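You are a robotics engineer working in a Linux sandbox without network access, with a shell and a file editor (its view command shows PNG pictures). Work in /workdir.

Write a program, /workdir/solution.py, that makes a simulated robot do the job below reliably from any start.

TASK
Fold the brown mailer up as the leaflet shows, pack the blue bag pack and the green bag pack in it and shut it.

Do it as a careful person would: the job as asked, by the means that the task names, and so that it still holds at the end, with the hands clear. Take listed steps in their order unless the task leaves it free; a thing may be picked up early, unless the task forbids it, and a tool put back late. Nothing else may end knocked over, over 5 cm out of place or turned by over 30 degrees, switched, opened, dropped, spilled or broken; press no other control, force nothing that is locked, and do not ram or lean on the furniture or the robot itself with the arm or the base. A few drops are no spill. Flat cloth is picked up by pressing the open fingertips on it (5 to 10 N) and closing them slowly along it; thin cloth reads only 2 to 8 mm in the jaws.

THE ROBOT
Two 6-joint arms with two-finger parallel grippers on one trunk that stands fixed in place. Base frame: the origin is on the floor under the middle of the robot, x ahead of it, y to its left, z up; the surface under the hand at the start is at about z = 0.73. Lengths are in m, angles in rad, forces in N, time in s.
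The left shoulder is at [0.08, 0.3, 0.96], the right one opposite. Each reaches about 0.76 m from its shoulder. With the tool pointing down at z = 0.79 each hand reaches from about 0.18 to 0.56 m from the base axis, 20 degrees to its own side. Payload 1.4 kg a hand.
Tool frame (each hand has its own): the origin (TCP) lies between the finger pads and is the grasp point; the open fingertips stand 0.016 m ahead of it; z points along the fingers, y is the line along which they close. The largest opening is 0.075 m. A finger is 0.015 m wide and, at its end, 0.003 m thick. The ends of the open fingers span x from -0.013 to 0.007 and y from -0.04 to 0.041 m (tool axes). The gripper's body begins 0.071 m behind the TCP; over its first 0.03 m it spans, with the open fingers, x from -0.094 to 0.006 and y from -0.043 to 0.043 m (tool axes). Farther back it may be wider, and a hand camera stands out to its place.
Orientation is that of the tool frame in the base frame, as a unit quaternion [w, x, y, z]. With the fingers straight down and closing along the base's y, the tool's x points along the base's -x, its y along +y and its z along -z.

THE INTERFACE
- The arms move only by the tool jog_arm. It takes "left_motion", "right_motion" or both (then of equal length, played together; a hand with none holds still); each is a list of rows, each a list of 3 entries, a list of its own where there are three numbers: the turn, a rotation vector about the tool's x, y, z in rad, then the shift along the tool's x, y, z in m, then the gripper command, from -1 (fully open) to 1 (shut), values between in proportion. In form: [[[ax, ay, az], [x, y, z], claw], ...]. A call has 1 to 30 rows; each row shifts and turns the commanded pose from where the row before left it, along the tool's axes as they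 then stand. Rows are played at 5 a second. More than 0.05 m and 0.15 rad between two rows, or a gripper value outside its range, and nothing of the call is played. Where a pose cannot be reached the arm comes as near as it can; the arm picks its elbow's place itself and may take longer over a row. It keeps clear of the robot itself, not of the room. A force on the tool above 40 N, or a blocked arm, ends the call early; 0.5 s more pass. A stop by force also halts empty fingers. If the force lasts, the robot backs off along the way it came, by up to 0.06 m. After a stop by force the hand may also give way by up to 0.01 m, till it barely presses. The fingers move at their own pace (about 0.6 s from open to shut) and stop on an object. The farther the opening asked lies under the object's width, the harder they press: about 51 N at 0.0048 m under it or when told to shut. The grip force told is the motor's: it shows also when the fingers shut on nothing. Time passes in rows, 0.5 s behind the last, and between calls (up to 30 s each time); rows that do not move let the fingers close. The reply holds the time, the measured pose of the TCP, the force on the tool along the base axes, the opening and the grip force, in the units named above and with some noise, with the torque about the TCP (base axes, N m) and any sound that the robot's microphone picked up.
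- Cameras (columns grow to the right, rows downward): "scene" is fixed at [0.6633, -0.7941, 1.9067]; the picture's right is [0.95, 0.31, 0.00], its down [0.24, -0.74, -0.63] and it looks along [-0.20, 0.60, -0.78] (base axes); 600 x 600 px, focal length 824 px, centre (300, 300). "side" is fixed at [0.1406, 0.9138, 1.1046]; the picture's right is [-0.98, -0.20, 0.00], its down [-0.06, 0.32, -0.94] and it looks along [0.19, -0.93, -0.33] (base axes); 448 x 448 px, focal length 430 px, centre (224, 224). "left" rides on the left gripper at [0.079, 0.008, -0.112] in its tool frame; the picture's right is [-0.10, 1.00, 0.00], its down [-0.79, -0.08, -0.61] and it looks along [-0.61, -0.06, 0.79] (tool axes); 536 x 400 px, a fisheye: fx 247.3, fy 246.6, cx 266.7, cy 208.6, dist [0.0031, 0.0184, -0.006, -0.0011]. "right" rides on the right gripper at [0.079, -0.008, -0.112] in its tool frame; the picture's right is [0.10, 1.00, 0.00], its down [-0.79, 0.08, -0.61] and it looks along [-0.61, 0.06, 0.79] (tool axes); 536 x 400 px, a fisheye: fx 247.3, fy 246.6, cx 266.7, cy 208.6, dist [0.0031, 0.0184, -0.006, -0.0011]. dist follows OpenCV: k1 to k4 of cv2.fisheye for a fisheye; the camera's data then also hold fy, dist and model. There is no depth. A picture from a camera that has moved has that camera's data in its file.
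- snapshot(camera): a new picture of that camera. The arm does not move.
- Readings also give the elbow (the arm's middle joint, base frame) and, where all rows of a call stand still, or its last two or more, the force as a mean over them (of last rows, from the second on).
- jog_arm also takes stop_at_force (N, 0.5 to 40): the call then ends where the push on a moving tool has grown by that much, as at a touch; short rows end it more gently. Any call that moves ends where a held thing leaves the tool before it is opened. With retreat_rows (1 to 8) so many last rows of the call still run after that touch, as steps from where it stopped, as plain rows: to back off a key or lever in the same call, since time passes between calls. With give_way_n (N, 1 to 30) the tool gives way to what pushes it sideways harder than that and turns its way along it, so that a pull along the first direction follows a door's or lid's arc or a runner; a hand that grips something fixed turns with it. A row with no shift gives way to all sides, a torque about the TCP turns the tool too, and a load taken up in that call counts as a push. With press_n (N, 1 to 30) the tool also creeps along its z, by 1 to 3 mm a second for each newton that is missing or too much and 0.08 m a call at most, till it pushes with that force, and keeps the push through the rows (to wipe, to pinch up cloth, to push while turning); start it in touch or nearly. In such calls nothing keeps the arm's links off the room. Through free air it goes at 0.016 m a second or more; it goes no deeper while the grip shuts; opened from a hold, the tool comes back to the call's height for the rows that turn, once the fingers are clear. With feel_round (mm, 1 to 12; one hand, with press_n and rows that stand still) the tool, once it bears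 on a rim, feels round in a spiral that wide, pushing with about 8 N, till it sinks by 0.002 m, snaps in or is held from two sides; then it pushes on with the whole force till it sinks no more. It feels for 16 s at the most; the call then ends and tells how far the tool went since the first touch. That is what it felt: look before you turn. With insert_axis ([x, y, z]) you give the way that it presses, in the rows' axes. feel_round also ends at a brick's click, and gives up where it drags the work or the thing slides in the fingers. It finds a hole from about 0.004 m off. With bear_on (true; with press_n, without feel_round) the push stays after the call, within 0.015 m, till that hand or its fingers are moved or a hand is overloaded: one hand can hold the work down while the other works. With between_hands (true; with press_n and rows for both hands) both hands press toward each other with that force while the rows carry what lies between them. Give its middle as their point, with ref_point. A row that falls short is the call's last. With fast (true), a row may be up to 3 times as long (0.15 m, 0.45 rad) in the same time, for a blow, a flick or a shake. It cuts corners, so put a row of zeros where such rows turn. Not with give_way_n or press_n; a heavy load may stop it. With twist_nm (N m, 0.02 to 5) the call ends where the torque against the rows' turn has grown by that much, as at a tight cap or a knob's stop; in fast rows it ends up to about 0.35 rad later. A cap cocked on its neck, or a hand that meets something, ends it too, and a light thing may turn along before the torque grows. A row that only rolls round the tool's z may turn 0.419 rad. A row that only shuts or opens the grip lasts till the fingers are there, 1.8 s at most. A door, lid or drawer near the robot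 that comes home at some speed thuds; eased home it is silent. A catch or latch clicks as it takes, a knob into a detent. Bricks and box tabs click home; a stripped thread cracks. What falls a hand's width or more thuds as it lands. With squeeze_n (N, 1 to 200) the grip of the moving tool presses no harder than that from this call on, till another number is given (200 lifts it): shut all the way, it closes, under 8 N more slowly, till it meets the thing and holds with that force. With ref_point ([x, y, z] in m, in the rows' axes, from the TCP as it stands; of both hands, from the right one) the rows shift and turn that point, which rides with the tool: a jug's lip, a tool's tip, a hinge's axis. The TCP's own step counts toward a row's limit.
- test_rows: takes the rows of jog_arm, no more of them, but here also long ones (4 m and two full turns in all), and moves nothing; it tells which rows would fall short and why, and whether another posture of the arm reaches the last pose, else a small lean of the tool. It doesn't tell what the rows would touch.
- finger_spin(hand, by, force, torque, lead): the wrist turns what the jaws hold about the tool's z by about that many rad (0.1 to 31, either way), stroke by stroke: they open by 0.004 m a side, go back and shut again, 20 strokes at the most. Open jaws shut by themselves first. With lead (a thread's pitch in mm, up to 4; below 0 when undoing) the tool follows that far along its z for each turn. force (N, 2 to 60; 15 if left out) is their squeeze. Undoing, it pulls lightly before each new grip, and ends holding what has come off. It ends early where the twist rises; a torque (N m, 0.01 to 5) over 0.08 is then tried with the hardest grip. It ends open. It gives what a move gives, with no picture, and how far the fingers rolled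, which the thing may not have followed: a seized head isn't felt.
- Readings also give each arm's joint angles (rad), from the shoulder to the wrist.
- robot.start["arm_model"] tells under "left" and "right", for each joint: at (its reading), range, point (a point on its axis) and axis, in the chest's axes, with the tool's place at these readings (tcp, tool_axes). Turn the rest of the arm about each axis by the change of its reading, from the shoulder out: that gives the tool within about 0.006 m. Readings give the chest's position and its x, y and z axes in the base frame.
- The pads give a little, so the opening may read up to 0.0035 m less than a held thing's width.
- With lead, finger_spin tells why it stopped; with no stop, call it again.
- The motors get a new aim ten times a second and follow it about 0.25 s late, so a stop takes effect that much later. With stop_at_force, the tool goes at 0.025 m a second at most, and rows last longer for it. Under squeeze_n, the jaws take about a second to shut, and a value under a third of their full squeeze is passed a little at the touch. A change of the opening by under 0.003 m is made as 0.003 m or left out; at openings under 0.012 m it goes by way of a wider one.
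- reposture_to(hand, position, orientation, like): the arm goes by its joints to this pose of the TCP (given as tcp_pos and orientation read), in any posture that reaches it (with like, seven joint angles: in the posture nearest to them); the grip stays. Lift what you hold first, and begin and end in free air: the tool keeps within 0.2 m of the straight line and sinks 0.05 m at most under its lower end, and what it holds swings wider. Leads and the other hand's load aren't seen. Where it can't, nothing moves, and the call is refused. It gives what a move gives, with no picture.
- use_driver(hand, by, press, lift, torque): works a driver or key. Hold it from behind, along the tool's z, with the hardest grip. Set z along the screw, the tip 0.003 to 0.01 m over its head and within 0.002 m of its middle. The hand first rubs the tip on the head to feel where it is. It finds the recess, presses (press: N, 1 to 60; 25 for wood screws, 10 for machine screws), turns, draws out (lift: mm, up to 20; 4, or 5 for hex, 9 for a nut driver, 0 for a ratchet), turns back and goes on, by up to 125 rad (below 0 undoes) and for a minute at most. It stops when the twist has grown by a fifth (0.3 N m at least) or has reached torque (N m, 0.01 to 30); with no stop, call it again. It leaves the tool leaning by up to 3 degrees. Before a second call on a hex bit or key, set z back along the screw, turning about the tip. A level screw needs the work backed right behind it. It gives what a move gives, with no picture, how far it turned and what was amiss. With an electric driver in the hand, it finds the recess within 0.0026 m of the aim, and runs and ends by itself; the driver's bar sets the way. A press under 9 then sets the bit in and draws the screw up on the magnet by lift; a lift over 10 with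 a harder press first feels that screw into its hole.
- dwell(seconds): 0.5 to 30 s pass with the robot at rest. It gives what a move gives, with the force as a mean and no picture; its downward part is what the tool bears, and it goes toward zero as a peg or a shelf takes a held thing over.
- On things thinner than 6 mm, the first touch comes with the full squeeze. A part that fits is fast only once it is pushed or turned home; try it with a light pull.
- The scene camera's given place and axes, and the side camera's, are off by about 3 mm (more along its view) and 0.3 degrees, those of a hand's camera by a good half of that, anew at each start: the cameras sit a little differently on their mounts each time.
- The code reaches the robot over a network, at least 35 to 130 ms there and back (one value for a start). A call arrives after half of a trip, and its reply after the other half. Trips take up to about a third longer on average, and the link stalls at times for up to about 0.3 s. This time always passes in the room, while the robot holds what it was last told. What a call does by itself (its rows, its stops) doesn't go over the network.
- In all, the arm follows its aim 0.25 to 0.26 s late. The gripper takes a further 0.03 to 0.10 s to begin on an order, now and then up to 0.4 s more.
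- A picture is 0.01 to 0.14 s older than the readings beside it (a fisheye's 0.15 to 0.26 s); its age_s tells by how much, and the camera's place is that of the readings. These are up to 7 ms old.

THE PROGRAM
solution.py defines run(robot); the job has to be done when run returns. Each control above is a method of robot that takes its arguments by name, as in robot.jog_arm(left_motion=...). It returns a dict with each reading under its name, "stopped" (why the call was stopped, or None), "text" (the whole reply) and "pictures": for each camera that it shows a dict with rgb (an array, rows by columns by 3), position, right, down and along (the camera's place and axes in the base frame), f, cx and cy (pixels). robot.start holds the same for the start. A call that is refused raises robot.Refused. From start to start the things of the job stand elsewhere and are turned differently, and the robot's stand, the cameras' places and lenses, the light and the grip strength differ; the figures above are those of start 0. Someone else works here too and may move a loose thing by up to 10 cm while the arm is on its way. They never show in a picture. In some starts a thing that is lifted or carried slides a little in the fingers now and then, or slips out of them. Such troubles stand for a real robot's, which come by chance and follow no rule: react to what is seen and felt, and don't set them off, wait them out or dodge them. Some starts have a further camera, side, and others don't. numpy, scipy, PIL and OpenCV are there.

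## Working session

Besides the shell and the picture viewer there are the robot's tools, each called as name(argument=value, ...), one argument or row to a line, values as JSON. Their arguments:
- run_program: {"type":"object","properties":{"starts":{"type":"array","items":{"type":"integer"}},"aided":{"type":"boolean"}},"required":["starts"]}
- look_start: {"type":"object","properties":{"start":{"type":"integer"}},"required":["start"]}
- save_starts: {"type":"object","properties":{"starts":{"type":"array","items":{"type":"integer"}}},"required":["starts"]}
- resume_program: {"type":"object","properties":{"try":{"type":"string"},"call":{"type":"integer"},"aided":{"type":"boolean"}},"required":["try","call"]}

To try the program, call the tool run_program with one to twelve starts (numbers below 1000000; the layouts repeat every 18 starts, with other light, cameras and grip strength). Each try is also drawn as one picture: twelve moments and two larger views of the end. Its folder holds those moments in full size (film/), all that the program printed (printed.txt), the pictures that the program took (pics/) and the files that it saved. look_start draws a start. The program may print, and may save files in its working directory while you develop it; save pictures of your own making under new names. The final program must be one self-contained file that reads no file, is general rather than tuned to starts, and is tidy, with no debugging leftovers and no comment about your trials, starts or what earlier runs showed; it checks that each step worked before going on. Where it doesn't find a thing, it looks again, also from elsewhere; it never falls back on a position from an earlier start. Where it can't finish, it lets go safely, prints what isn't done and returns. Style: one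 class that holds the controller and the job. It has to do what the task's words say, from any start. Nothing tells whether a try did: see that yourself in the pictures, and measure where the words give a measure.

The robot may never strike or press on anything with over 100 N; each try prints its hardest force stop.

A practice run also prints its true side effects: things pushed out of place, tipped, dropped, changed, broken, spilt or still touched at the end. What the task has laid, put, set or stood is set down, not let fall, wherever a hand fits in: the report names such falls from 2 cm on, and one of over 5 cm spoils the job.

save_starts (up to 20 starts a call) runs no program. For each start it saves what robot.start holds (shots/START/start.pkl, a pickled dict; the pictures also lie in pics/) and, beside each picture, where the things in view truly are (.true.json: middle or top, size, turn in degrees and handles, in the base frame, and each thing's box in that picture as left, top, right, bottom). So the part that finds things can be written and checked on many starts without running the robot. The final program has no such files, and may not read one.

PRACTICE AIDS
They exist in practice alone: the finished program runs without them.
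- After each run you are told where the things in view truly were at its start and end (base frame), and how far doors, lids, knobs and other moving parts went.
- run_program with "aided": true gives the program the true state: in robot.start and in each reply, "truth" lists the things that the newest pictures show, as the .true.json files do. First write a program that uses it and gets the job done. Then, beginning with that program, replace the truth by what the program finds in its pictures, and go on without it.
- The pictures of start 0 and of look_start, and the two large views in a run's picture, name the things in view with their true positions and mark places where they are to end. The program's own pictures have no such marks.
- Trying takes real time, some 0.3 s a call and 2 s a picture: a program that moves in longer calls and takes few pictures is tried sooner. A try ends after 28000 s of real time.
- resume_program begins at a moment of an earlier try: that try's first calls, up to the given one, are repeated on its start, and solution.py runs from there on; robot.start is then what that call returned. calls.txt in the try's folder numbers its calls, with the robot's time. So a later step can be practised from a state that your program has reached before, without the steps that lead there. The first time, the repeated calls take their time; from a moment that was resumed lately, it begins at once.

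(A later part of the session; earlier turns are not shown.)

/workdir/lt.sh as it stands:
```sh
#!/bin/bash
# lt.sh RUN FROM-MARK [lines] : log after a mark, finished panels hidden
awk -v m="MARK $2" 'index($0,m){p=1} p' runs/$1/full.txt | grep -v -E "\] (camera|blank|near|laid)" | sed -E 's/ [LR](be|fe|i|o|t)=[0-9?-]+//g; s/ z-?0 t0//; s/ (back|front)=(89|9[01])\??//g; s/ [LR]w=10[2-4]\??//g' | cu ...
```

run_program(
  starts=[27,28,29,30,31,32,33,34,35],
  aided=true,
)

```text
start 27: the program ran to its end; ended at 906 s after 297 calls; force stops 0; side effects: none; picture: runs/064_start27/film.png
truly, at the start (base frame, m): brown mailer middle [0.533, -0.047, 0.731], turned 47.0 degrees; blue bag pack middle [0.489, 0.256, 0.738], turned -22.0 degrees; brown mailer inside top [0.53, -0.045, 0.733], turned 47.0 degrees; green bag pack middle [0.354, -0.359, 0.738], turned 30.0 degrees; brown mailer left back ear middle [0.396, -0.076, 0.731], turned to 0.0 degrees (shut 90.0, open 0.0); brown mailer left inner wall middle [0.406, -0.186, 0.731], turned to 0.0 degrees (shut 90.0, open 0.0); brown mailer left wall top middle [0.427, -0.162, 0.731], turned to 0.0 degrees (shut 90.0, open 0.0); brown mailer left lid wing middle [0.341, -0.011, 0.731], turned to 0.0 degrees (shut 90.0, open 0.0); brown mailer left outer wall middle [0.45, -0.138, 0.731], turned to -0.0 degrees (shut 90.0, open 0.0); brown mailer left front ear middle [0.516, -0.187, 0.731], turned to -0.0 degrees (shut 90.0, open 0.0); brown mailer back wall middle [0.471, 0.009, 0.731], turned to -0.0 degrees (shut 90.0, open 0.0); brown mailer lid middle [0.411, 0.065, 0.731], turned to -0.0 degrees (shut 90.0, open 0.0); brown mailer tuck flap middle [0.354, 0.117, 0.731], turned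 to -0.0 degrees (shut 90.0, open 0.0); brown mailer front wall middle [0.594, -0.104, 0.731], turned to 0.0 degrees (shut 90.0, open 0.0); brown mailer right lid wing middle [0.481, 0.141, 0.731], turned to 0.0 degrees (shut 90.0, open 0.0); brown mailer right back ear middle [0.549, 0.092, 0.731], turned to 0.0 degrees (shut 90.0, open 0.0)
truly, at the end (base frame, m): brown mailer middle [0.427, 0.001, 0.731], turned -89.0 degrees; blue bag pack middle [0.404, 0.468, 0.738], turned 0.0 degrees; brown mailer inside top [0.431, 0.001, 0.733], turned -89.0 degrees; green bag pack middle [0.405, -0.468, 0.738], turned 0.0 degrees; brown mailer left inner wall middle [0.425, 0.19, 0.733], turned to 0.1 degrees (shut 90.0, open 0.0); brown mailer right inner wall middle [0.429, -0.187, 0.733], turned to 0.3 degrees (shut 90.0, open 0.0); brown mailer left wall top middle [0.425, 0.157, 0.732], turned to 0.7 degrees (shut 90.0, open 0.0); brown mailer right wall top middle [0.428, -0.154, 0.732], turned to 0.4 degrees (shut 90.0, open 0.0); brown mailer left outer wall middle [0.426, 0.124, 0.732], turned to 0.4 degrees (shut 90.0, open 0.0); brown mailer right outer wall middle [0.428, -0.122, 0.732], turned to 0.5 degrees (shut 90.0, open 0.0); brown mailer left front ear middle [0.394, 0.091, 0.761], turned to 89.2 degrees (shut 90.0, open 0.0); brown mailer right front ear middle [0.396, -0.09, 0.761], turned to 87.0 degrees (shut 90.0, open 0.0); brown mailer left lid wing middle [0.524, 0.106, 0.835], turned to -1.3 degrees (shut 90.0, open 0.0); brown mailer right lid wing middle [0.525, -0.101, 0.835], turned to 0.6 degrees (shut 90.0, open 0.0); brown mailer left back ear middle [0.469, 0.093, 0.767], turned to 86.5 degrees (shut 90.0, open 0.0); brown mailer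 right back ear middle [0.498, -0.111, 0.755], turned to -12.2 degrees (shut 90.0, open 0.0)
truly, parts that move: brown mailer left back ear turns from 90 (shut) to 0 (open) degrees: 0 at the start, -27.4 to 145.2 on the way, 86.5 at the end; brown mailer left inner wall turns from 90 (shut) to 0 (open) degrees: 0 at the start, 0 to 0.1 on the way, 0.1 at the end; brown mailer left wall top turns from 90 (shut) to 0 (open) degrees: 0 at the start, -0.1 to 0.8 on the way, 0.7 at the end; brown mailer left lid wing turns from 90 (shut) to 0 (open) degrees: 0 at the start, -2.9 to 0.7 on the way, -1.3 at the end; brown mailer left outer wall turns from 90 (shut) to 0 (open) degrees: -0 at the start, -0 to 2.7 on the way, 0.4 at the end; brown mailer left front ear turns from 90 (shut) to 0 (open) degrees: -0 at the start, -22.2 to 149.4 on the way, 89.2 at the end; brown mailer back wall turns from 90 (shut) to 0 (open) degrees: -0 at the start, -0.2 to 148.8 on the way, 67.2 at the end; brown mailer lid turns from 90 (shut) to 0 (open) degrees: -0 at the start, -1 to 0.5 on the way, 0.1 at the end
Setback: the front wall is not in the jaws.
Stopped, because the panel ('back ear', -1) does not stay folded. Not done: fold the ears in; roll the side walls over; put the packs in; fold the wings and the tuck flap; shut the lid.

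start 28: the program ran to its end; ended at 1269 s after 484 calls; force stops 0; side effects: none; picture: runs/064_start28/film.png
truly, at the start (base frame, m): brown mailer middle [0.37, 0.041, 0.731], turned -107.0 degrees; blue bag pack middle [0.437, 0.379, 0.738], turned 4.0 degrees; brown mailer inside top [0.374, 0.04, 0.733], turned -107.0 degrees; green bag pack middle [0.503, -0.232, 0.738], turned -156.0 degrees; brown mailer right inner wall middle [0.314, -0.139, 0.731], turned to 0.0 degrees (shut 90.0, open 0.0); brown mailer right wall top middle [0.324, -0.108, 0.731], turned to 0.0 degrees (shut 90.0, open 0.0); brown mailer right back ear middle [0.415, -0.092, 0.731], turned to 0.0 degrees (shut 90.0, open 0.0); brown mailer right outer wall middle [0.333, -0.077, 0.731], turned to -0.0 degrees (shut 90.0, open 0.0); brown mailer right lid wing middle [0.498, -0.108, 0.731], turned to 0.0 degrees (shut 90.0, open 0.0); brown mailer right front ear middle [0.258, -0.043, 0.731], turned to -0.0 degrees (shut 90.0, open 0.0); brown mailer back wall middle [0.45, 0.016, 0.731], turned to -0.0 degrees (shut 90.0, open 0.0); brown mailer left front ear middle [0.326, 0.174, 0.731], turned to -0.0 degrees (shut 90.0, open 0.0); brown mailer lid middle [0.528, -0.009, 0.731], turned to -0.0 degrees (shut 90.0, open 0.0); brown mailer front wall middle [0.291, 0.066, 0.731], turned to 0.0 degrees (shut 90.0, open 0.0); brown mailer left outer wall middle [0.407, 0.158, 0.731], turned to -0.0 degrees (shut 90.0, open 0.0); brown mailer left wall top middle [0.417, 0.19, 0.731], turned to 0.0 degrees (shut 90.0, open 0.0)
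truly, at the end (base frame, m): brown mailer middle [0.577, -0.272, 0.731], turned 34.0 degrees; blue bag pack middle [0.566, -0.269, 0.741], turned 34.0 degrees; brown mailer inside top [0.574, -0.269, 0.733], turned 34.0 degrees; green bag pack middle [0.561, -0.254, 0.758], turned 35.0 degrees; brown mailer left wall top middle [0.502, -0.323, 0.791], turned to 81.4 degrees (shut 90.0, open 0.0); brown mailer left lid wing middle [0.515, -0.318, 0.804], turned to 103.0 degrees (shut 90.0, open 0.0); brown mailer left back ear middle [0.486, -0.299, 0.759], turned to 89.5 degrees (shut 90.0, open 0.0); brown mailer left outer wall middle [0.5, -0.325, 0.761], turned to 89.6 degrees (shut 90.0, open 0.0); brown mailer left inner wall middle [0.506, -0.321, 0.763], turned to 97.8 degrees (shut 90.0, open 0.0); brown mailer left front ear middle [0.519, -0.348, 0.759], turned to 89.5 degrees (shut 90.0, open 0.0); brown mailer lid middle [0.571, -0.264, 0.821], turned to 53.8 degrees (shut 90.0, open 0.0); brown mailer tuck flap middle [0.61, -0.321, 0.846], turned to 44.5 degrees (shut 90.0, open 0.0); brown mailer back wall middle [0.547, -0.228, 0.761], turned to 91.2 degrees (shut 90.0, open 0.0); brown mailer front wall middle [0.607, -0.316, 0.761], turned to 91.0 degrees (shut 90.0, open 0.0); brown mailer right lid wing middle [0.642, -0.231, 0.804], turned to 103.0 degrees (shut 90.0, open 0.0); brown mailer right wall top middle [0.651, -0.221, 0.791], turned to 81.0 degrees (shut 90.0, open 0.0)
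truly, parts that move: brown mailer right inner wall turns from 90 (shut) to 0 (open) degrees: 0 at the start, 0 to 109.7 on the way, 98.2 at the end; brown mailer right wall top turns from 90 (shut) to 0 (open) degrees: 0 at the start, 0 to 95.5 on the way, 81 at the end; brown mailer right back ear turns from 90 (shut) to 0 (open) degrees: 0 at the start, -28 to 146.9 on the way, 89.5 at the end; brown mailer right outer wall turns from 90 (shut) to 0 (open) degrees: -0 at the start, -0 to 90.4 on the way, 89.6 at the end; brown mailer right lid wing turns from 90 (shut) to 0 (open) degrees: 0 at the start, -2.7 to 172 on the way, 103 at the end; brown mailer right front ear turns from 90 (shut) to 0 (open) degrees: -0 at the start, -20.9 to 145.8 on the way, 89.5 at the end; brown mailer back wall turns from 90 (shut) to 0 (open) degrees: -0 at the start, -0.1 to 148.7 on the way, 91.2 at the end; brown mailer left front ear turns from 90 (shut) to 0 (open) degrees: -0 at the start, -20.9 to 144.2 on the way, 89.5 at the end
Stopped, because the panel lid does not stay folded. Not done: shut the lid.

start 29: the program ran to its end; ended at 1178 s after 405 calls; force stops 0; side effects: none; picture: runs/064_start29/film.png
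truly, at the start (base frame, m): brown mailer middle [0.447, -0.026, 0.731], turned -123.0 degrees; blue bag pack middle [0.602, 0.293, 0.738], turned 4.0 degrees; brown mailer inside top [0.45, -0.028, 0.733], turned -123.0 degrees; green bag pack middle [0.431, -0.418, 0.738], turned 2.0 degrees; brown mailer right inner wall middle [0.344, -0.183, 0.731], turned to 0.0 degrees (shut 90.0, open 0.0); brown mailer right wall top middle [0.362, -0.156, 0.731], turned to 0.0 degrees (shut 90.0, open 0.0); brown mailer right outer wall middle [0.38, -0.129, 0.731], turned to -0.0 degrees (shut 90.0, open 0.0); brown mailer right back ear middle [0.454, -0.166, 0.731], turned to 0.0 degrees (shut 90.0, open 0.0); brown mailer right front ear middle [0.316, -0.076, 0.731], turned to -0.0 degrees (shut 90.0, open 0.0); brown mailer right lid wing middle [0.53, -0.203, 0.731], turned to 0.0 degrees (shut 90.0, open 0.0); brown mailer back wall middle [0.517, -0.071, 0.731], turned to -0.0 degrees (shut 90.0, open 0.0); brown mailer front wall middle [0.377, 0.02, 0.731], turned to 0.0 degrees (shut 90.0, open 0.0); brown mailer lid middle [0.586, -0.116, 0.731], turned to -0.0 degrees (shut 90.0, open 0.0); brown mailer tuck flap middle [0.651, -0.159, 0.731], turned to -0.0 degrees (shut 90.0, open 0.0); brown mailer left outer wall middle [0.514, 0.077, 0.731], turned to -0.0 degrees (shut 90.0, open 0.0); brown mailer left back ear middle [0.578, 0.025, 0.731], turned to 0.0 degrees (shut 90.0, open 0.0)
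truly, at the end (base frame, m): brown mailer middle [0.444, -0.07, 0.731], turned 14.0 degrees; blue bag pack middle [0.439, -0.073, 0.741], turned 14.0 degrees; brown mailer inside top [0.443, -0.066, 0.733], turned 14.0 degrees; green bag pack middle [0.445, -0.072, 0.758], turned -165.0 degrees; brown mailer left front ear middle [0.364, -0.122, 0.76], turned to 89.5 degrees (shut 90.0, open 0.0); brown mailer left wall top middle [0.357, -0.092, 0.791], turned to 81.5 degrees (shut 90.0, open 0.0); brown mailer left outer wall middle [0.353, -0.093, 0.761], turned to 89.6 degrees (shut 90.0, open 0.0); brown mailer left inner wall middle [0.36, -0.091, 0.763], turned to 97.7 degrees (shut 90.0, open 0.0); brown mailer left lid wing middle [0.369, -0.088, 0.767], turned to 103.2 degrees (shut 90.0, open 0.0); brown mailer front wall middle [0.458, -0.122, 0.761], turned to 89.4 degrees (shut 90.0, open 0.0); brown mailer tuck flap middle [0.457, -0.119, 0.76], turned to 88.0 degrees (shut 90.0, open 0.0); brown mailer left back ear middle [0.349, -0.063, 0.759], turned to 89.5 degrees (shut 90.0, open 0.0); brown mailer lid middle [0.444, -0.069, 0.788], turned to 91.5 degrees (shut 90.0, open 0.0); brown mailer right front ear middle [0.539, -0.077, 0.76], turned to 89.5 degrees (shut 90.0, open 0.0); brown mailer back wall middle [0.431, -0.018, 0.761], turned to 91.0 degrees (shut 90.0, open 0.0); brown mailer right lid wing middle [0.518, -0.049, 0.767], turned to 103.3 degrees (shut 90.0, open 0.0)
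truly, parts that move: brown mailer right inner wall turns from 90 (shut) to 0 (open) degrees: 0 at the start, 0 to 113.2 on the way, 98.1 at the end; brown mailer right wall top turns from 90 (shut) to 0 (open) degrees: 0 at the start, 0 to 95.8 on the way, 81.1 at the end; brown mailer right outer wall turns from 90 (shut) to 0 (open) degrees: -0 at the start, -0 to 90.4 on the way, 89.6 at the end; brown mailer right back ear turns from 90 (shut) to 0 (open) degrees: 0 at the start, -24.4 to 147.6 on the way, 89.5 at the end; brown mailer right front ear turns from 90 (shut) to 0 (open) degrees: -0 at the start, -22 to 149.5 on the way, 89.5 at the end; brown mailer right lid wing turns from 90 (shut) to 0 (open) degrees: 0 at the start, -5.5 to 172 on the way, 103.3 at the end; brown mailer back wall turns from 90 (shut) to 0 (open) degrees: -0 at the start, -0 to 148.1 on the way, 91 at the end; brown mailer front wall turns from 90 (shut) to 0 (open) degrees: 0 at the start, 0 to 145.9 on the way, 89.4 at the end
The mailer is folded, packed and shut.

start 30: the program ran to its end; ended at 1174 s after 446 calls; force stops 0; side effects: none; picture: runs/064_start30/film.png
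truly, at the start (base frame, m): brown mailer middle [0.422, 0.109, 0.731], turned 19.0 degrees; blue bag pack middle [0.526, 0.44, 0.738], turned -21.0 degrees; brown mailer inside top [0.421, 0.113, 0.733], turned 19.0 degrees; green bag pack middle [0.292, -0.182, 0.738], turned 158.0 degrees; brown mailer left inner wall middle [0.244, 0.048, 0.731], turned to 0.0 degrees (shut 90.0, open 0.0); brown mailer left front ear middle [0.341, -0.006, 0.731], turned to -0.0 degrees (shut 90.0, open 0.0); brown mailer left wall top middle [0.275, 0.058, 0.731], turned to 0.0 degrees (shut 90.0, open 0.0); brown mailer left outer wall middle [0.306, 0.069, 0.731], turned to -0.0 degrees (shut 90.0, open 0.0); brown mailer left back ear middle [0.288, 0.15, 0.731], turned to 0.0 degrees (shut 90.0, open 0.0); brown mailer front wall middle [0.449, 0.03, 0.731], turned to 0.0 degrees (shut 90.0, open 0.0); brown mailer tuck flap middle [0.342, 0.339, 0.731], turned to -0.0 degrees (shut 90.0, open 0.0); brown mailer back wall middle [0.395, 0.188, 0.731], turned to -0.0 degrees (shut 90.0, open 0.0); brown mailer left lid wing middle [0.27, 0.232, 0.731], turned to 0.0 degrees (shut 90.0, open 0.0); brown mailer lid middle [0.368, 0.266, 0.731], turned to -0.0 degrees (shut 90.0, open 0.0); brown mailer right front ear middle [0.556, 0.068, 0.731], turned to -0.0 degrees (shut 90.0, open 0.0); brown mailer right outer wall middle [0.538, 0.149, 0.731], turned to -0.0 degrees (shut 90.0, open 0.0)
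truly, at the end (base frame, m): brown mailer middle [0.442, -0.061, 0.731], turned 7.0 degrees; blue bag pack middle [0.441, -0.06, 0.741], turned 7.0 degrees; brown mailer inside top [0.441, -0.057, 0.733], turned 7.0 degrees; green bag pack middle [0.444, -0.061, 0.758], turned 6.0 degrees; brown mailer left front ear middle [0.356, -0.103, 0.76], turned to 89.5 degrees (shut 90.0, open 0.0); brown mailer left wall top middle [0.352, -0.072, 0.791], turned to 81.6 degrees (shut 90.0, open 0.0); brown mailer front wall middle [0.449, -0.115, 0.761], turned to 89.4 degrees (shut 90.0, open 0.0); brown mailer tuck flap middle [0.448, -0.112, 0.76], turned to 88.1 degrees (shut 90.0, open 0.0); brown mailer left outer wall middle [0.349, -0.073, 0.761], turned to 89.6 degrees (shut 90.0, open 0.0); brown mailer left inner wall middle [0.356, -0.072, 0.763], turned to 97.6 degrees (shut 90.0, open 0.0); brown mailer left lid wing middle [0.365, -0.07, 0.767], turned to 103.2 degrees (shut 90.0, open 0.0); brown mailer lid middle [0.442, -0.06, 0.788], turned to 91.5 degrees (shut 90.0, open 0.0); brown mailer left back ear middle [0.349, -0.043, 0.759], turned to 89.5 degrees (shut 90.0, open 0.0); brown mailer right front ear middle [0.535, -0.08, 0.76], turned to 89.5 degrees (shut 90.0, open 0.0); brown mailer right wall top middle [0.531, -0.049, 0.791], turned to 80.4 degrees (shut 90.0, open 0.0); brown mailer right lid wing middle [0.518, -0.05, 0.767], turned to 103.2 degrees (shut 90.0, open 0.0)
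truly, parts that move: brown mailer left inner wall turns from 90 (shut) to 0 (open) degrees: 0 at the start, 0 to 110 on the way, 97.6 at the end; brown mailer left front ear turns from 90 (shut) to 0 (open) degrees: -0 at the start, -18 to 145.4 on the way, 89.5 at the end; brown mailer left wall top turns from 90 (shut) to 0 (open) degrees: 0 at the start, 0 to 95.8 on the way, 81.6 at the end; brown mailer left outer wall turns from 90 (shut) to 0 (open) degrees: -0 at the start, -0.1 to 90.4 on the way, 89.6 at the end; brown mailer left back ear turns from 90 (shut) to 0 (open) degrees: 0 at the start, -26.5 to 141.3 on the way, 89.5 at the end; brown mailer front wall turns from 90 (shut) to 0 (open) degrees: 0 at the start, 0 to 144.4 on the way, 89.4 at the end; brown mailer tuck flap turns from 90 (shut) to 0 (open) degrees: -0 at the start, -0.1 to 115.7 on the way, 88.1 at the end; brown mailer back wall turns from 90 (shut) to 0 (open) degrees: -0 at the start, -0.4 to 148.5 on the way, 91 at the end
The mailer is folded, packed and shut.

start 31: the program ran to its end; ended at 1291 s after 452 calls; force stops 0; side effects: none; picture: runs/064_start31/film.png
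truly, at the start (base frame, m): brown mailer middle [0.429, -0.093, 0.731], turned 37.0 degrees; blue bag pack middle [0.465, 0.28, 0.738], turned 61.0 degrees; brown mailer inside top [0.427, -0.09, 0.733], turned 37.0 degrees; green bag pack middle [0.364, -0.437, 0.738], turned -19.0 degrees; brown mailer tuck flap middle [0.284, 0.103, 0.731], turned to -0.0 degrees (shut 90.0, open 0.0); brown mailer lid middle [0.33, 0.04, 0.731], turned to -0.0 degrees (shut 90.0, open 0.0); brown mailer right lid wing middle [0.413, 0.102, 0.731], turned to 0.0 degrees (shut 90.0, open 0.0); brown mailer back wall middle [0.379, -0.026, 0.731], turned to -0.0 degrees (shut 90.0, open 0.0); brown mailer left lid wing middle [0.247, -0.021, 0.731], turned to 0.0 degrees (shut 90.0, open 0.0); brown mailer right back ear middle [0.471, 0.041, 0.731], turned to 0.0 degrees (shut 90.0, open 0.0); brown mailer left back ear middle [0.289, -0.095, 0.731], turned to 0.0 degrees (shut 90.0, open 0.0); brown mailer left inner wall middle [0.278, -0.205, 0.731], turned to 0.0 degrees (shut 90.0, open 0.0); brown mailer left wall top middle [0.304, -0.186, 0.731], turned to 0.0 degrees (shut 90.0, open 0.0); brown mailer left front ear middle [0.387, -0.226, 0.731], turned to -0.0 degrees (shut 90.0, open 0.0); brown mailer left outer wall middle [0.33, -0.166, 0.731], turned to -0.0 degrees (shut 90.0, open 0.0); brown mailer right outer wall middle [0.528, -0.019, 0.731], turned to -0.0 degrees (shut 90.0, open 0.0)
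truly, at the end (base frame, m): brown mailer middle [0.446, -0.051, 0.731], turned 15.0 degrees; blue bag pack middle [0.445, -0.048, 0.741], turned 14.0 degrees; brown mailer inside top [0.445, -0.047, 0.733], turned 15.0 degrees; green bag pack middle [0.451, -0.049, 0.758], turned -164.0 degrees; brown mailer left front ear middle [0.367, -0.104, 0.76], turned to 89.5 degrees (shut 90.0, open 0.0); brown mailer left wall top middle [0.359, -0.075, 0.791], turned to 81.2 degrees (shut 90.0, open 0.0); brown mailer left outer wall middle [0.356, -0.076, 0.761], turned to 89.6 degrees (shut 90.0, open 0.0); brown mailer left inner wall middle [0.363, -0.074, 0.763], turned to 98.1 degrees (shut 90.0, open 0.0); brown mailer left lid wing middle [0.371, -0.071, 0.77], turned to 103.1 degrees (shut 90.0, open 0.0); brown mailer front wall middle [0.46, -0.104, 0.761], turned to 89.3 degrees (shut 90.0, open 0.0); brown mailer tuck flap middle [0.459, -0.101, 0.764], turned to 89.9 degrees (shut 90.0, open 0.0); brown mailer left back ear middle [0.351, -0.046, 0.759], turned to 89.5 degrees (shut 90.0, open 0.0); brown mailer lid middle [0.446, -0.05, 0.791], turned to 89.6 degrees (shut 90.0, open 0.0); brown mailer right front ear middle [0.541, -0.057, 0.76], turned to 89.5 degrees (shut 90.0, open 0.0); brown mailer back wall middle [0.432, 0.001, 0.761], turned to 90.4 degrees (shut 90.0, open 0.0); brown mailer right wall top middle [0.533, -0.028, 0.79], turned to 93.1 degrees (shut 90.0, open 0.0)
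truly, parts that move: brown mailer tuck flap turns from 90 (shut) to 0 (open) degrees: -0 at the start, -0.8 to 115.7 on the way, 89.9 at the end; brown mailer lid turns from 90 (shut) to 0 (open) degrees: -0 at the start, -1.1 to 89.6 on the way, 89.6 at the end; brown mailer right lid wing turns from 90 (shut) to 0 (open) degrees: 0 at the start, -27.6 to 23.2 on the way, -27.6 at the end; brown mailer back wall turns from 90 (shut) to 0 (open) degrees: -0 at the start, -0 to 148.7 on the way, 90.4 at the end; brown mailer left lid wing turns from 90 (shut) to 0 (open) degrees: 0 at the start, -4 to 172 on the way, 103.1 at the end; brown mailer right back ear turns from 90 (shut) to 0 (open) degrees: 0 at the start, -15 to 149.8 on the way, 89.5 at the end; brown mailer left back ear turns from 90 (shut) to 0 (open) degrees: 0 at the start, -26.7 to 149.6 on the way, 89.5 at the end; brown mailer left inner wall turns from 90 (shut) to 0 (open) degrees: 0 at the start, 0 to 109.3 on the way, 98.1 at the end
The mailer is folded, packed and shut.

start 32: the program ran to its end; ended at 1251 s after 530 calls; force stops 0; side effects: none; picture: runs/064_start32/film.png
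truly, at the start (base frame, m): brown mailer middle [0.445, -0.003, 0.731], turned -71.0 degrees; blue bag pack middle [0.562, 0.377, 0.738], turned 42.0 degrees; brown mailer inside top [0.449, -0.002, 0.733], turned -71.0 degrees; green bag pack middle [0.608, -0.293, 0.738], turned 153.0 degrees; brown mailer right front ear middle [0.405, -0.137, 0.731], turned to -0.0 degrees (shut 90.0, open 0.0); brown mailer left inner wall middle [0.383, 0.175, 0.731], turned to 0.0 degrees (shut 90.0, open 0.0); brown mailer right inner wall middle [0.507, -0.18, 0.731], turned to 0.0 degrees (shut 90.0, open 0.0); brown mailer right wall top middle [0.497, -0.15, 0.731], turned to 0.0 degrees (shut 90.0, open 0.0)
truly, at the end (base frame, m): brown mailer middle [0.414, 0.013, 0.732], turned -89.0 degrees; blue bag pack middle [0.402, 0.477, 0.738], turned 1.0 degrees; brown mailer inside top [0.418, 0.013, 0.734], turned -89.0 degrees; green bag pack middle [0.392, -0.464, 0.738], turned 178.0 degrees; brown mailer left wall top middle [0.411, 0.143, 0.781], turned to 33.8 degrees (shut 90.0, open 0.0); brown mailer left inner wall middle [0.411, 0.117, 0.795], turned to 73.7 degrees (shut 90.0, open 0.0); brown mailer left outer wall middle [0.411, 0.125, 0.755], turned to 51.7 degrees (shut 90.0, open 0.0); brown mailer left lid wing middle [0.485, 0.119, 0.842], turned to -1.0 degrees (shut 90.0, open 0.0); brown mailer left front ear middle [0.382, 0.103, 0.759], turned to 87.7 degrees (shut 90.0, open 0.0); brown mailer right wall top middle [0.416, -0.077, 0.792], turned to 80.7 degrees (shut 90.0, open 0.0); brown mailer right front ear middle [0.386, -0.078, 0.76], turned to 89.5 degrees (shut 90.0, open 0.0); brown mailer right lid wing middle [0.489, -0.088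, 0.843], turned to 0.8 degrees (shut 90.0, open 0.0); brown mailer left back ear middle [0.447, 0.106, 0.763], turned to 85.8 degrees (shut 90.0, open 0.0); brown mailer right outer wall middle [0.416, -0.08, 0.762], turned to 89.6 degrees (shut 90.0, open 0.0); brown mailer right inner wall middle [0.416, -0.073, 0.764], turned to 98.5 degrees (shut 90.0, open 0.0); brown mailer right back ear middle [0.493, -0.09, 0.757], turned to -50.9 degrees (shut 90.0, open 0.0)
truly, parts that move: brown mailer right front ear turns from 90 (shut) to 0 (open) degrees: -0 at the start, -19.4 to 152.3 on the way, 89.5 at the end; brown mailer left inner wall turns from 90 (shut) to 0 (open) degrees: 0 at the start, 0 to 124.6 on the way, 73.7 at the end; brown mailer right inner wall turns from 90 (shut) to 0 (open) degrees: 0 at the start, -0.1 to 111.1 on the way, 98.5 at the end; brown mailer right wall top turns from 90 (shut) to 0 (open) degrees: 0 at the start, -0.1 to 96.3 on the way, 80.7 at the end; brown mailer left wall top turns from 90 (shut) to 0 (open) degrees: 0 at the start, 0 to 61.1 on the way, 33.8 at the end; brown mailer left outer wall turns from 90 (shut) to 0 (open) degrees: -0 at the start, -0 to 90.5 on the way, 51.7 at the end; brown mailer left back ear turns from 90 (shut) to 0 (open) degrees: 0 at the start, -27.7 to 150.5 on the way, 85.8 at the end; brown mailer left front ear turns from 90 (shut) to 0 (open) degrees: -0 at the start, -19.4 to 146.8 on the way, 87.7 at the end
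Setback: the tabs do not click.
Setback: the tabs do not click.
Setback: the tabs do not click.
Setback: the tabs do not click.
Setback: the tabs do not click.
Stopped, because the panel ('outer', 1) does not stay folded. Not done: roll the side walls over; put the packs in; fold the wings and the tuck flap; shut the lid.

start 33: the program ran to its end; ended at 1194 s after 432 calls; force stops 0; side effects: none; picture: runs/064_start33/film.png
truly, at the start (base frame, m): brown mailer middle [0.39, 0.056, 0.731], turned -104.0 degrees; blue bag pack middle [0.593, 0.278, 0.738], turned 113.0 degrees; brown mailer inside top [0.394, 0.055, 0.733], turned -104.0 degrees; green bag pack middle [0.508, -0.186, 0.738], turned 145.0 degrees; brown mailer left inner wall middle [0.434, 0.239, 0.731], turned to 0.0 degrees (shut 90.0, open 0.0); brown mailer right inner wall middle [0.346, -0.127, 0.731], turned to 0.0 degrees (shut 90.0, open 0.0); brown mailer left wall top middle [0.427, 0.208, 0.731], turned to 0.0 degrees (shut 90.0, open 0.0); brown mailer left front ear middle [0.337, 0.186, 0.731], turned to -0.0 degrees (shut 90.0, open 0.0); brown mailer left outer wall middle [0.419, 0.176, 0.731], turned to -0.0 degrees (shut 90.0, open 0.0); brown mailer right wall top middle [0.354, -0.095, 0.731], turned to 0.0 degrees (shut 90.0, open 0.0)
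truly, at the end (base frame, m): brown mailer middle [0.448, -0.071, 0.731], turned 12.0 degrees; blue bag pack middle [0.442, -0.07, 0.741], turned -169.0 degrees; brown mailer inside top [0.448, -0.067, 0.733], turned 12.0 degrees; green bag pack middle [0.445, -0.07, 0.758], turned 14.0 degrees; brown mailer left front ear middle [0.367, -0.119, 0.76], turned to 89.5 degrees (shut 90.0, open 0.0); brown mailer left wall top middle [0.36, -0.089, 0.791], turned to 81.1 degrees (shut 90.0, open 0.0); brown mailer left outer wall middle [0.357, -0.09, 0.761], turned to 89.6 degrees (shut 90.0, open 0.0); brown mailer left inner wall middle [0.364, -0.089, 0.763], turned to 98.1 degrees (shut 90.0, open 0.0); brown mailer front wall middle [0.46, -0.124, 0.761], turned to 89.4 degrees (shut 90.0, open 0.0); brown mailer left lid wing middle [0.373, -0.086, 0.767], turned to 103.2 degrees (shut 90.0, open 0.0); brown mailer tuck flap middle [0.459, -0.121, 0.76], turned to 88.1 degrees (shut 90.0, open 0.0); brown mailer left back ear middle [0.354, -0.06, 0.759], turned to 89.5 degrees (shut 90.0, open 0.0); brown mailer lid middle [0.448, -0.07, 0.788], turned to 91.5 degrees (shut 90.0, open 0.0); brown mailer back wall middle [0.437, -0.018, 0.761], turned to 91.0 degrees (shut 90.0, open 0.0); brown mailer right wall top middle [0.537, -0.052, 0.791], turned to 81.5 degrees (shut 90.0, open 0.0); brown mailer right lid wing middle [0.524, -0.053, 0.767], turned to 103.2 degrees (shut 90.0, open 0.0)
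truly, parts that move: brown mailer left inner wall turns from 90 (shut) to 0 (open) degrees: 0 at the start, -0.1 to 107.8 on the way, 98.1 at the end; brown mailer right inner wall turns from 90 (shut) to 0 (open) degrees: 0 at the start, 0 to 112.4 on the way, 97.8 at the end; brown mailer left wall top turns from 90 (shut) to 0 (open) degrees: 0 at the start, 0 to 95.8 on the way, 81.1 at the end; brown mailer left front ear turns from 90 (shut) to 0 (open) degrees: -0 at the start, -21.3 to 144.1 on the way, 89.5 at the end; brown mailer left outer wall turns from 90 (shut) to 0 (open) degrees: -0 at the start, -0 to 90.4 on the way, 89.6 at the end; brown mailer right wall top turns from 90 (shut) to 0 (open) degrees: 0 at the start, 0 to 96 on the way, 81.5 at the end; brown mailer left back ear turns from 90 (shut) to 0 (open) degrees: 0 at the start, -13.5 to 152.2 on the way, 89.5 at the end; brown mailer front wall turns from 90 (shut) to 0 (open) degrees: 0 at the start, 0 to 145.7 on the way, 89.4 at the end
Setback: the rolled side is not in the jaws.
The mailer is folded, packed and shut.

start 34: the program ran to its end; ended at 1151 s after 405 calls; force stops 0; side effects: none; picture: runs/064_start34/film.png
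truly, at the start (base frame, m): brown mailer middle [0.508, -0.143, 0.731], turned 29.0 degrees; blue bag pack middle [0.609, 0.276, 0.738], turned 138.0 degrees; brown mailer inside top [0.506, -0.139, 0.733], turned 29.0 degrees; green bag pack middle [0.58, -0.358, 0.738], turned -87.0 degrees; brown mailer left inner wall middle [0.344, -0.235, 0.731], turned to -0.0 degrees (shut 90.0, open 0.0); brown mailer left wall top middle [0.372, -0.219, 0.731], turned to -0.0 degrees (shut 90.0, open 0.0); brown mailer left front ear middle [0.449, -0.27, 0.731], turned to -0.0 degrees (shut 90.0, open 0.0); brown mailer left outer wall middle [0.401, -0.203, 0.731], turned to -0.0 degrees (shut 90.0, open 0.0)
truly, at the end (base frame, m): brown mailer middle [0.448, -0.077, 0.731], turned 13.0 degrees; blue bag pack middle [0.45, -0.076, 0.741], turned -167.0 degrees; brown mailer inside top [0.447, -0.073, 0.733], turned 13.0 degrees; green bag pack middle [0.454, -0.075, 0.758], turned -168.0 degrees; brown mailer left front ear middle [0.368, -0.128, 0.76], turned to 89.5 degrees (shut 90.0, open 0.0); brown mailer left wall top middle [0.361, -0.098, 0.791], turned to 81.3 degrees (shut 90.0, open 0.0); brown mailer left outer wall middle [0.357, -0.099, 0.761], turned to 89.6 degrees (shut 90.0, open 0.0); brown mailer left inner wall middle [0.364, -0.097, 0.763], turned to 98.0 degrees (shut 90.0, open 0.0); brown mailer left lid wing middle [0.373, -0.094, 0.767], turned to 103.2 degrees (shut 90.0, open 0.0); brown mailer front wall middle [0.461, -0.13, 0.761], turned to 89.4 degrees (shut 90.0, open 0.0); brown mailer tuck flap middle [0.46, -0.127, 0.76], turned to 88.0 degrees (shut 90.0, open 0.0); brown mailer left back ear middle [0.354, -0.069,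 0.759], turned to 89.5 degrees (shut 90.0, open 0.0); brown mailer lid middle [0.448, -0.077, 0.788], turned to 91.5 degrees (shut 90.0, open 0.0); brown mailer right front ear middle [0.543, -0.086, 0.76], turned to 89.5 degrees (shut 90.0, open 0.0); brown mailer back wall middle [0.436, -0.025, 0.761], turned to 91.0 degrees (shut 90.0, open 0.0); brown mailer right lid wing middle [0.523, -0.058, 0.767], turned to 103.2 degrees (shut 90.0, open 0.0)
truly, parts that move: brown mailer left inner wall turns from 90 (shut) to 0 (open) degrees: -0 at the start, -0 to 108.4 on the way, 98 at the end; brown mailer left wall top turns from 90 (shut) to 0 (open) degrees: -0 at the start, -0 to 95.5 on the way, 81.3 at the end; brown mailer left front ear turns from 90 (shut) to 0 (open) degrees: -0 at the start, -20 to 145 on the way, 89.5 at the end; brown mailer left outer wall turns from 90 (shut) to 0 (open) degrees: -0 at the start, -0.2 to 90.4 on the way, 89.6 at the end; brown mailer left back ear turns from 90 (shut) to 0 (open) degrees: 0 at the start, -28.2 to 147.4 on the way, 89.5 at the end; brown mailer front wall turns from 90 (shut) to 0 (open) degrees: 0 at the start, 0 to 145.2 on the way, 89.4 at the end; brown mailer tuck flap turns from 90 (shut) to 0 (open) degrees: -0 at the start, -1.8 to 115.7 on the way, 88 at the end; brown mailer left lid wing turns from 90 (shut) to 0 (open) degrees: 0 at the start, -2.2 to 172 on the way, 103.2 at the end
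The mailer is folded, packed and shut.

start 35: the program ran to its end; ended at 1242 s after 469 calls; force stops 0; side effects: none; picture: runs/064_start35/film.png
truly, at the start (base frame, m): brown mailer middle [0.479, 0.06, 0.731], turned -58.0 degrees; blue bag pack middle [0.534, 0.454, 0.738], turned -46.0 degrees; brown mailer inside top [0.483, 0.062, 0.733], turned -58.0 degrees; green bag pack middle [0.481, -0.23, 0.738], turned -61.0 degrees; brown mailer left front ear middle [0.35, 0.114, 0.731], turned to -0.0 degrees (shut 90.0, open 0.0); brown mailer left inner wall middle [0.38, 0.22, 0.731], turned to 0.0 degrees (shut 90.0, open 0.0); brown mailer left wall top middle [0.397, 0.193, 0.731], turned to 0.0 degrees (shut 90.0, open 0.0); brown mailer left outer wall middle [0.415, 0.165, 0.731], turned to -0.0 degrees (shut 90.0, open 0.0); brown mailer left back ear middle [0.489, 0.2, 0.731], turned to 0.0 degrees (shut 90.0, open 0.0); brown mailer front wall middle [0.409, 0.016, 0.731], turned to 0.0 degrees (shut 90.0, open 0.0); brown mailer back wall middle [0.551, 0.104, 0.731], turned to -0.0 degrees (shut 90.0, open 0.0); brown mailer left lid wing middle [0.566, 0.236, 0.731], turned to 0.0 degrees (shut 90.0, open 0.0); brown mailer right front ear middle [0.469, -0.08, 0.731], turned to -0.0 degrees (shut 90.0, open 0.0)
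truly, at the end (base frame, m): brown mailer middle [0.557, -0.297, 0.731], turned 33.0 degrees; blue bag pack middle [0.555, -0.296, 0.741], turned 33.0 degrees; brown mailer inside top [0.555, -0.293, 0.733], turned 33.0 degrees; green bag pack middle [0.559, -0.295, 0.758], turned -147.0 degrees; brown mailer left wall top middle [0.481, -0.346, 0.791], turned to 81.0 degrees (shut 90.0, open 0.0); brown mailer left lid wing middle [0.494, -0.341, 0.804], turned to 103.1 degrees (shut 90.0, open 0.0); brown mailer left back ear middle [0.465, -0.321, 0.759], turned to 89.5 degrees (shut 90.0, open 0.0); brown mailer left outer wall middle [0.478, -0.347, 0.761], turned to 89.6 degrees (shut 90.0, open 0.0); brown mailer left inner wall middle [0.484, -0.343, 0.763], turned to 98.2 degrees (shut 90.0, open 0.0); brown mailer left front ear middle [0.497, -0.371, 0.759], turned to 89.5 degrees (shut 90.0, open 0.0); brown mailer lid middle [0.552, -0.289, 0.821], turned to 53.7 degrees (shut 90.0, open 0.0); brown mailer tuck flap middle [0.589, -0.346, 0.845], turned to 47.7 degrees (shut 90.0, open 0.0); brown mailer back wall middle [0.528, -0.252, 0.761], turned to 91.2 degrees (shut 90.0, open 0.0); brown mailer front wall middle [0.586, -0.342, 0.761], turned to 90.9 degrees (shut 90.0, open 0.0); brown mailer right lid wing middle [0.623, -0.257, 0.804], turned to 103.0 degrees (shut 90.0, open 0.0); brown mailer right wall top middle [0.633, -0.248, 0.791], turned to 81.4 degrees (shut 90.0, open 0.0)
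truly, parts that move: brown mailer left front ear turns from 90 (shut) to 0 (open) degrees: -0 at the start, -18.7 to 144.4 on the way, 89.5 at the end; brown mailer left inner wall turns from 90 (shut) to 0 (open) degrees: 0 at the start, 0 to 108.6 on the way, 98.2 at the end; brown mailer left wall top turns from 90 (shut) to 0 (open) degrees: 0 at the start, 0 to 95.7 on the way, 81 at the end; brown mailer left outer wall turns from 90 (shut) to 0 (open) degrees: -0 at the start, -0 to 90.4 on the way, 89.6 at the end; brown mailer left back ear turns from 90 (shut) to 0 (open) degrees: 0 at the start, -27.8 to 149.5 on the way, 89.5 at the end; brown mailer front wall turns from 90 (shut) to 0 (open) degrees: 0 at the start, 0 to 144.7 on the way, 90.9 at the end; brown mailer back wall turns from 90 (shut) to 0 (open) degrees: -0 at the start, -0.3 to 148.8 on the way, 91.2 at the end; brown mailer left lid wing turns from 90 (shut) to 0 (open) degrees: 0 at the start, -2.1 to 172 on the way, 103.1 at the end
Stopped, because the mailer is not seen. Not done: shut the lid.
```

```bash
cd /workdir && grep -h TIGHT runs/064*/full.txt | cut -c1-120 | head -20; echo; ./lt.sh 064_start27 ready 60 190
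```

```text
MARK ready 115 t=237.2
[124] pinch l[-83.9  51.7   7.2] F[-6.2 -3.6 13.5] w63.8 | [441 -47  66] front=8
[126] wedge r[-89.7 -65.4  11.7] F[-3.1  2.3  5.1] w26.2 | [441 -32  72] 
[127] grip front wall r[-95.5 -62.6   8.3] F[ 2.1 -2.8 -3.4] w0.0 | [440 -32  73] 
[127] WITHDRAW the front wall is not in the jaws
[143] look [443.2 -30.2  72.1] 0.98 401 err [ 2.2 -0.2  0.1] t0 front=1(0)
[158] pinch l[-84.3  51.6   6.9] F[-6.1 -3.1 13. ] w61.6 | [439 -42  66] front=8
[160] wedge r[-90.7 -68.3  11. ] F[-3.3  2.1  3.6] w26.0 | [439 -42  66] front=11
[161] grip front wall r[-89.3 -69.7  13.4] F[ 6.3 -3.7 -6.1] w2.6 | [439 -41  66] front=23
[172] look [435.7 -33.4  89.4] 0.91 462 err [ 2.7 -0.4 -0.6] t0 front=47(50)
MARK start_front_wall 172 t=349.6
[174] grip front wall r[-75.2 -25.2  26.1] F[-0.8  1.9  3.9] w2.6 | [438 -29  89] front=47
[179] swung r[ 50.  -33.6 146.7] F[-4.9  2.8 -0.3] w2.6 l[ 75.3 -15.1   0.1] F[ 2.1 -0.6 20.3] w0.0 | [432 -18 101] z54 t85 back=84 front=12
[182] grip front wall r[-77.8 -27.7  27.9] F[0.6 4.2 3.2] w2.6 | [440 -69 103] back=38 front=50
[185] look [441.7 -68.9 102. ] 0.83 258 err [ 1.7 -1.9 -1. ] t0 back=37(38)
MARK start_back_wall 185 t=406.7
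[188] grip front wall r[-63.2 -24.8  38.9] F[ 0.9 -5.2  1. ] w2.6 | [447 -78 100] back=35 front=92
[192] look [444.1 -98.1  40.1] 0.86 355 err [ 3.1 -0.1  0.1] t0 back=36(36)
[194] grip back ear l[ 80.7 124.3  21.7] F[0.8 3.8 4.1] w2.0 | [441 -99  40] back=37 front=86
[200] over l[ 26.3 119.8  31.3] F[-1.1  3.4 14.6] w4.4 | [ 421 -130   -1] z2 t2 back=149 front=78 Lw=-3
[207] look [446.  -10.7   7. ] 0.84 477 err [ 3.  -0.7  0. ] t0 back=88(89)(-15)
MARK stand_back_wall 207 t=511.4
[210] grip front wall r[-54.4  48.5  37.4] F[-4.3  1.9  5.1] w2.6 | [449  -7   5] back=87 front=80
[215] look [440.2   3.7  -1.3] 0.90 299 err [ 3.2 -0.3 -0.3] t0 back=85(85)(-15)
[217] ear l[-37.6  71.3  18.4] F[ 5.3  1.3 -2. ] w0.0 | [437   4  -1] back=85 front=88
[222] look [440.    4.   -1.2] 0.90 321 err [ 3.   0.  -0.2] t0 back=85(85)(89)(-15)
MARK fold_ear1-1 222 t=566.8
[224] ear l[29.7 67.9 15.7] F[-4.5  2.   3. ] w0.0 | [437   4  -1] back=80 front=88
[229] look [439.8   4.4  -1. ] 0.89 348 err [2.8 0.4 0. ] t0 back=80(80)(87)(-15)
MARK fold_ear11 229 t=609.7
[235] look [440.2   3.7  -0.9] 0.89 511 err [ 3.2 -0.3  0.1] t0 back=80(80)(-15)
[238] grip front wall l[-55.4  46.9  32.7] F[-4.5  2.9  1.8] w2.4 | [437   3  -1] back=80 front=88
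[243] look [433.6   1.3  -1. ] 0.78 246 err [ 6.6 -0.7  0. ] t0 back=81(80)(-15)
[245] ear r[-34.3  70.5  18.1] F[ 5.7  0.3 -2.3] w0.0 | [427   1  -1] back=80
[250] look [431.3   1.5  -0.8] 0.93 249 err [4.3 0.5 0.2] t0 back=80(80)(87)(-15)
MARK fold_ear-1-1 250 t=673.0
[252] ear r[38.2 61.  20.9] F[-2.1  1.6  1.8] w0.0 | [428   2   0] back=74
[257] look [431.5   2.8   0. ] 0.95 282 err [3.5 0.8 0. ] t0 back=74(74)(-15)
[259] ear r[34.6 65.7 18.7] F[-3.6  1.4  2.8] w0.0 | [428   2   0] back=74
[264] look [431.5   2.7  -0. ] 0.93 271 err [ 3.5  0.7 -0. ] t0 back=74(74)(-15)
[266] ear r[37.1 64.5 19.1] F[-2.9  1.8  2.3] w0.0 | [429   3   1] back=66
[271] look [432.    3.    0.8] 0.96 259 err [ 4.  -0.  -0.2] t0 back=66(66)(-11)
[273] ear r[37.8 65.3 18.3] F[-2.3  1.6  1.8] w0.0 | [428   3   1] back=66
[278] look [432.7   3.    0.8] 0.95 257 err [ 4.7 -0.  -0.2] t0 back=67(66)(-13)
[280] ear r[37.7 64.3 17.2] F[-3.   1.9  2.7] w0.0 | [429   3   1] back=66
[285] look [432.4   3.5   0.8] 0.97 262 err [ 4.4  0.5 -0.2] t0 back=67(66)(-12)
[285] WITHDRAW the panel ('back ear', -1) does not stay folded
```

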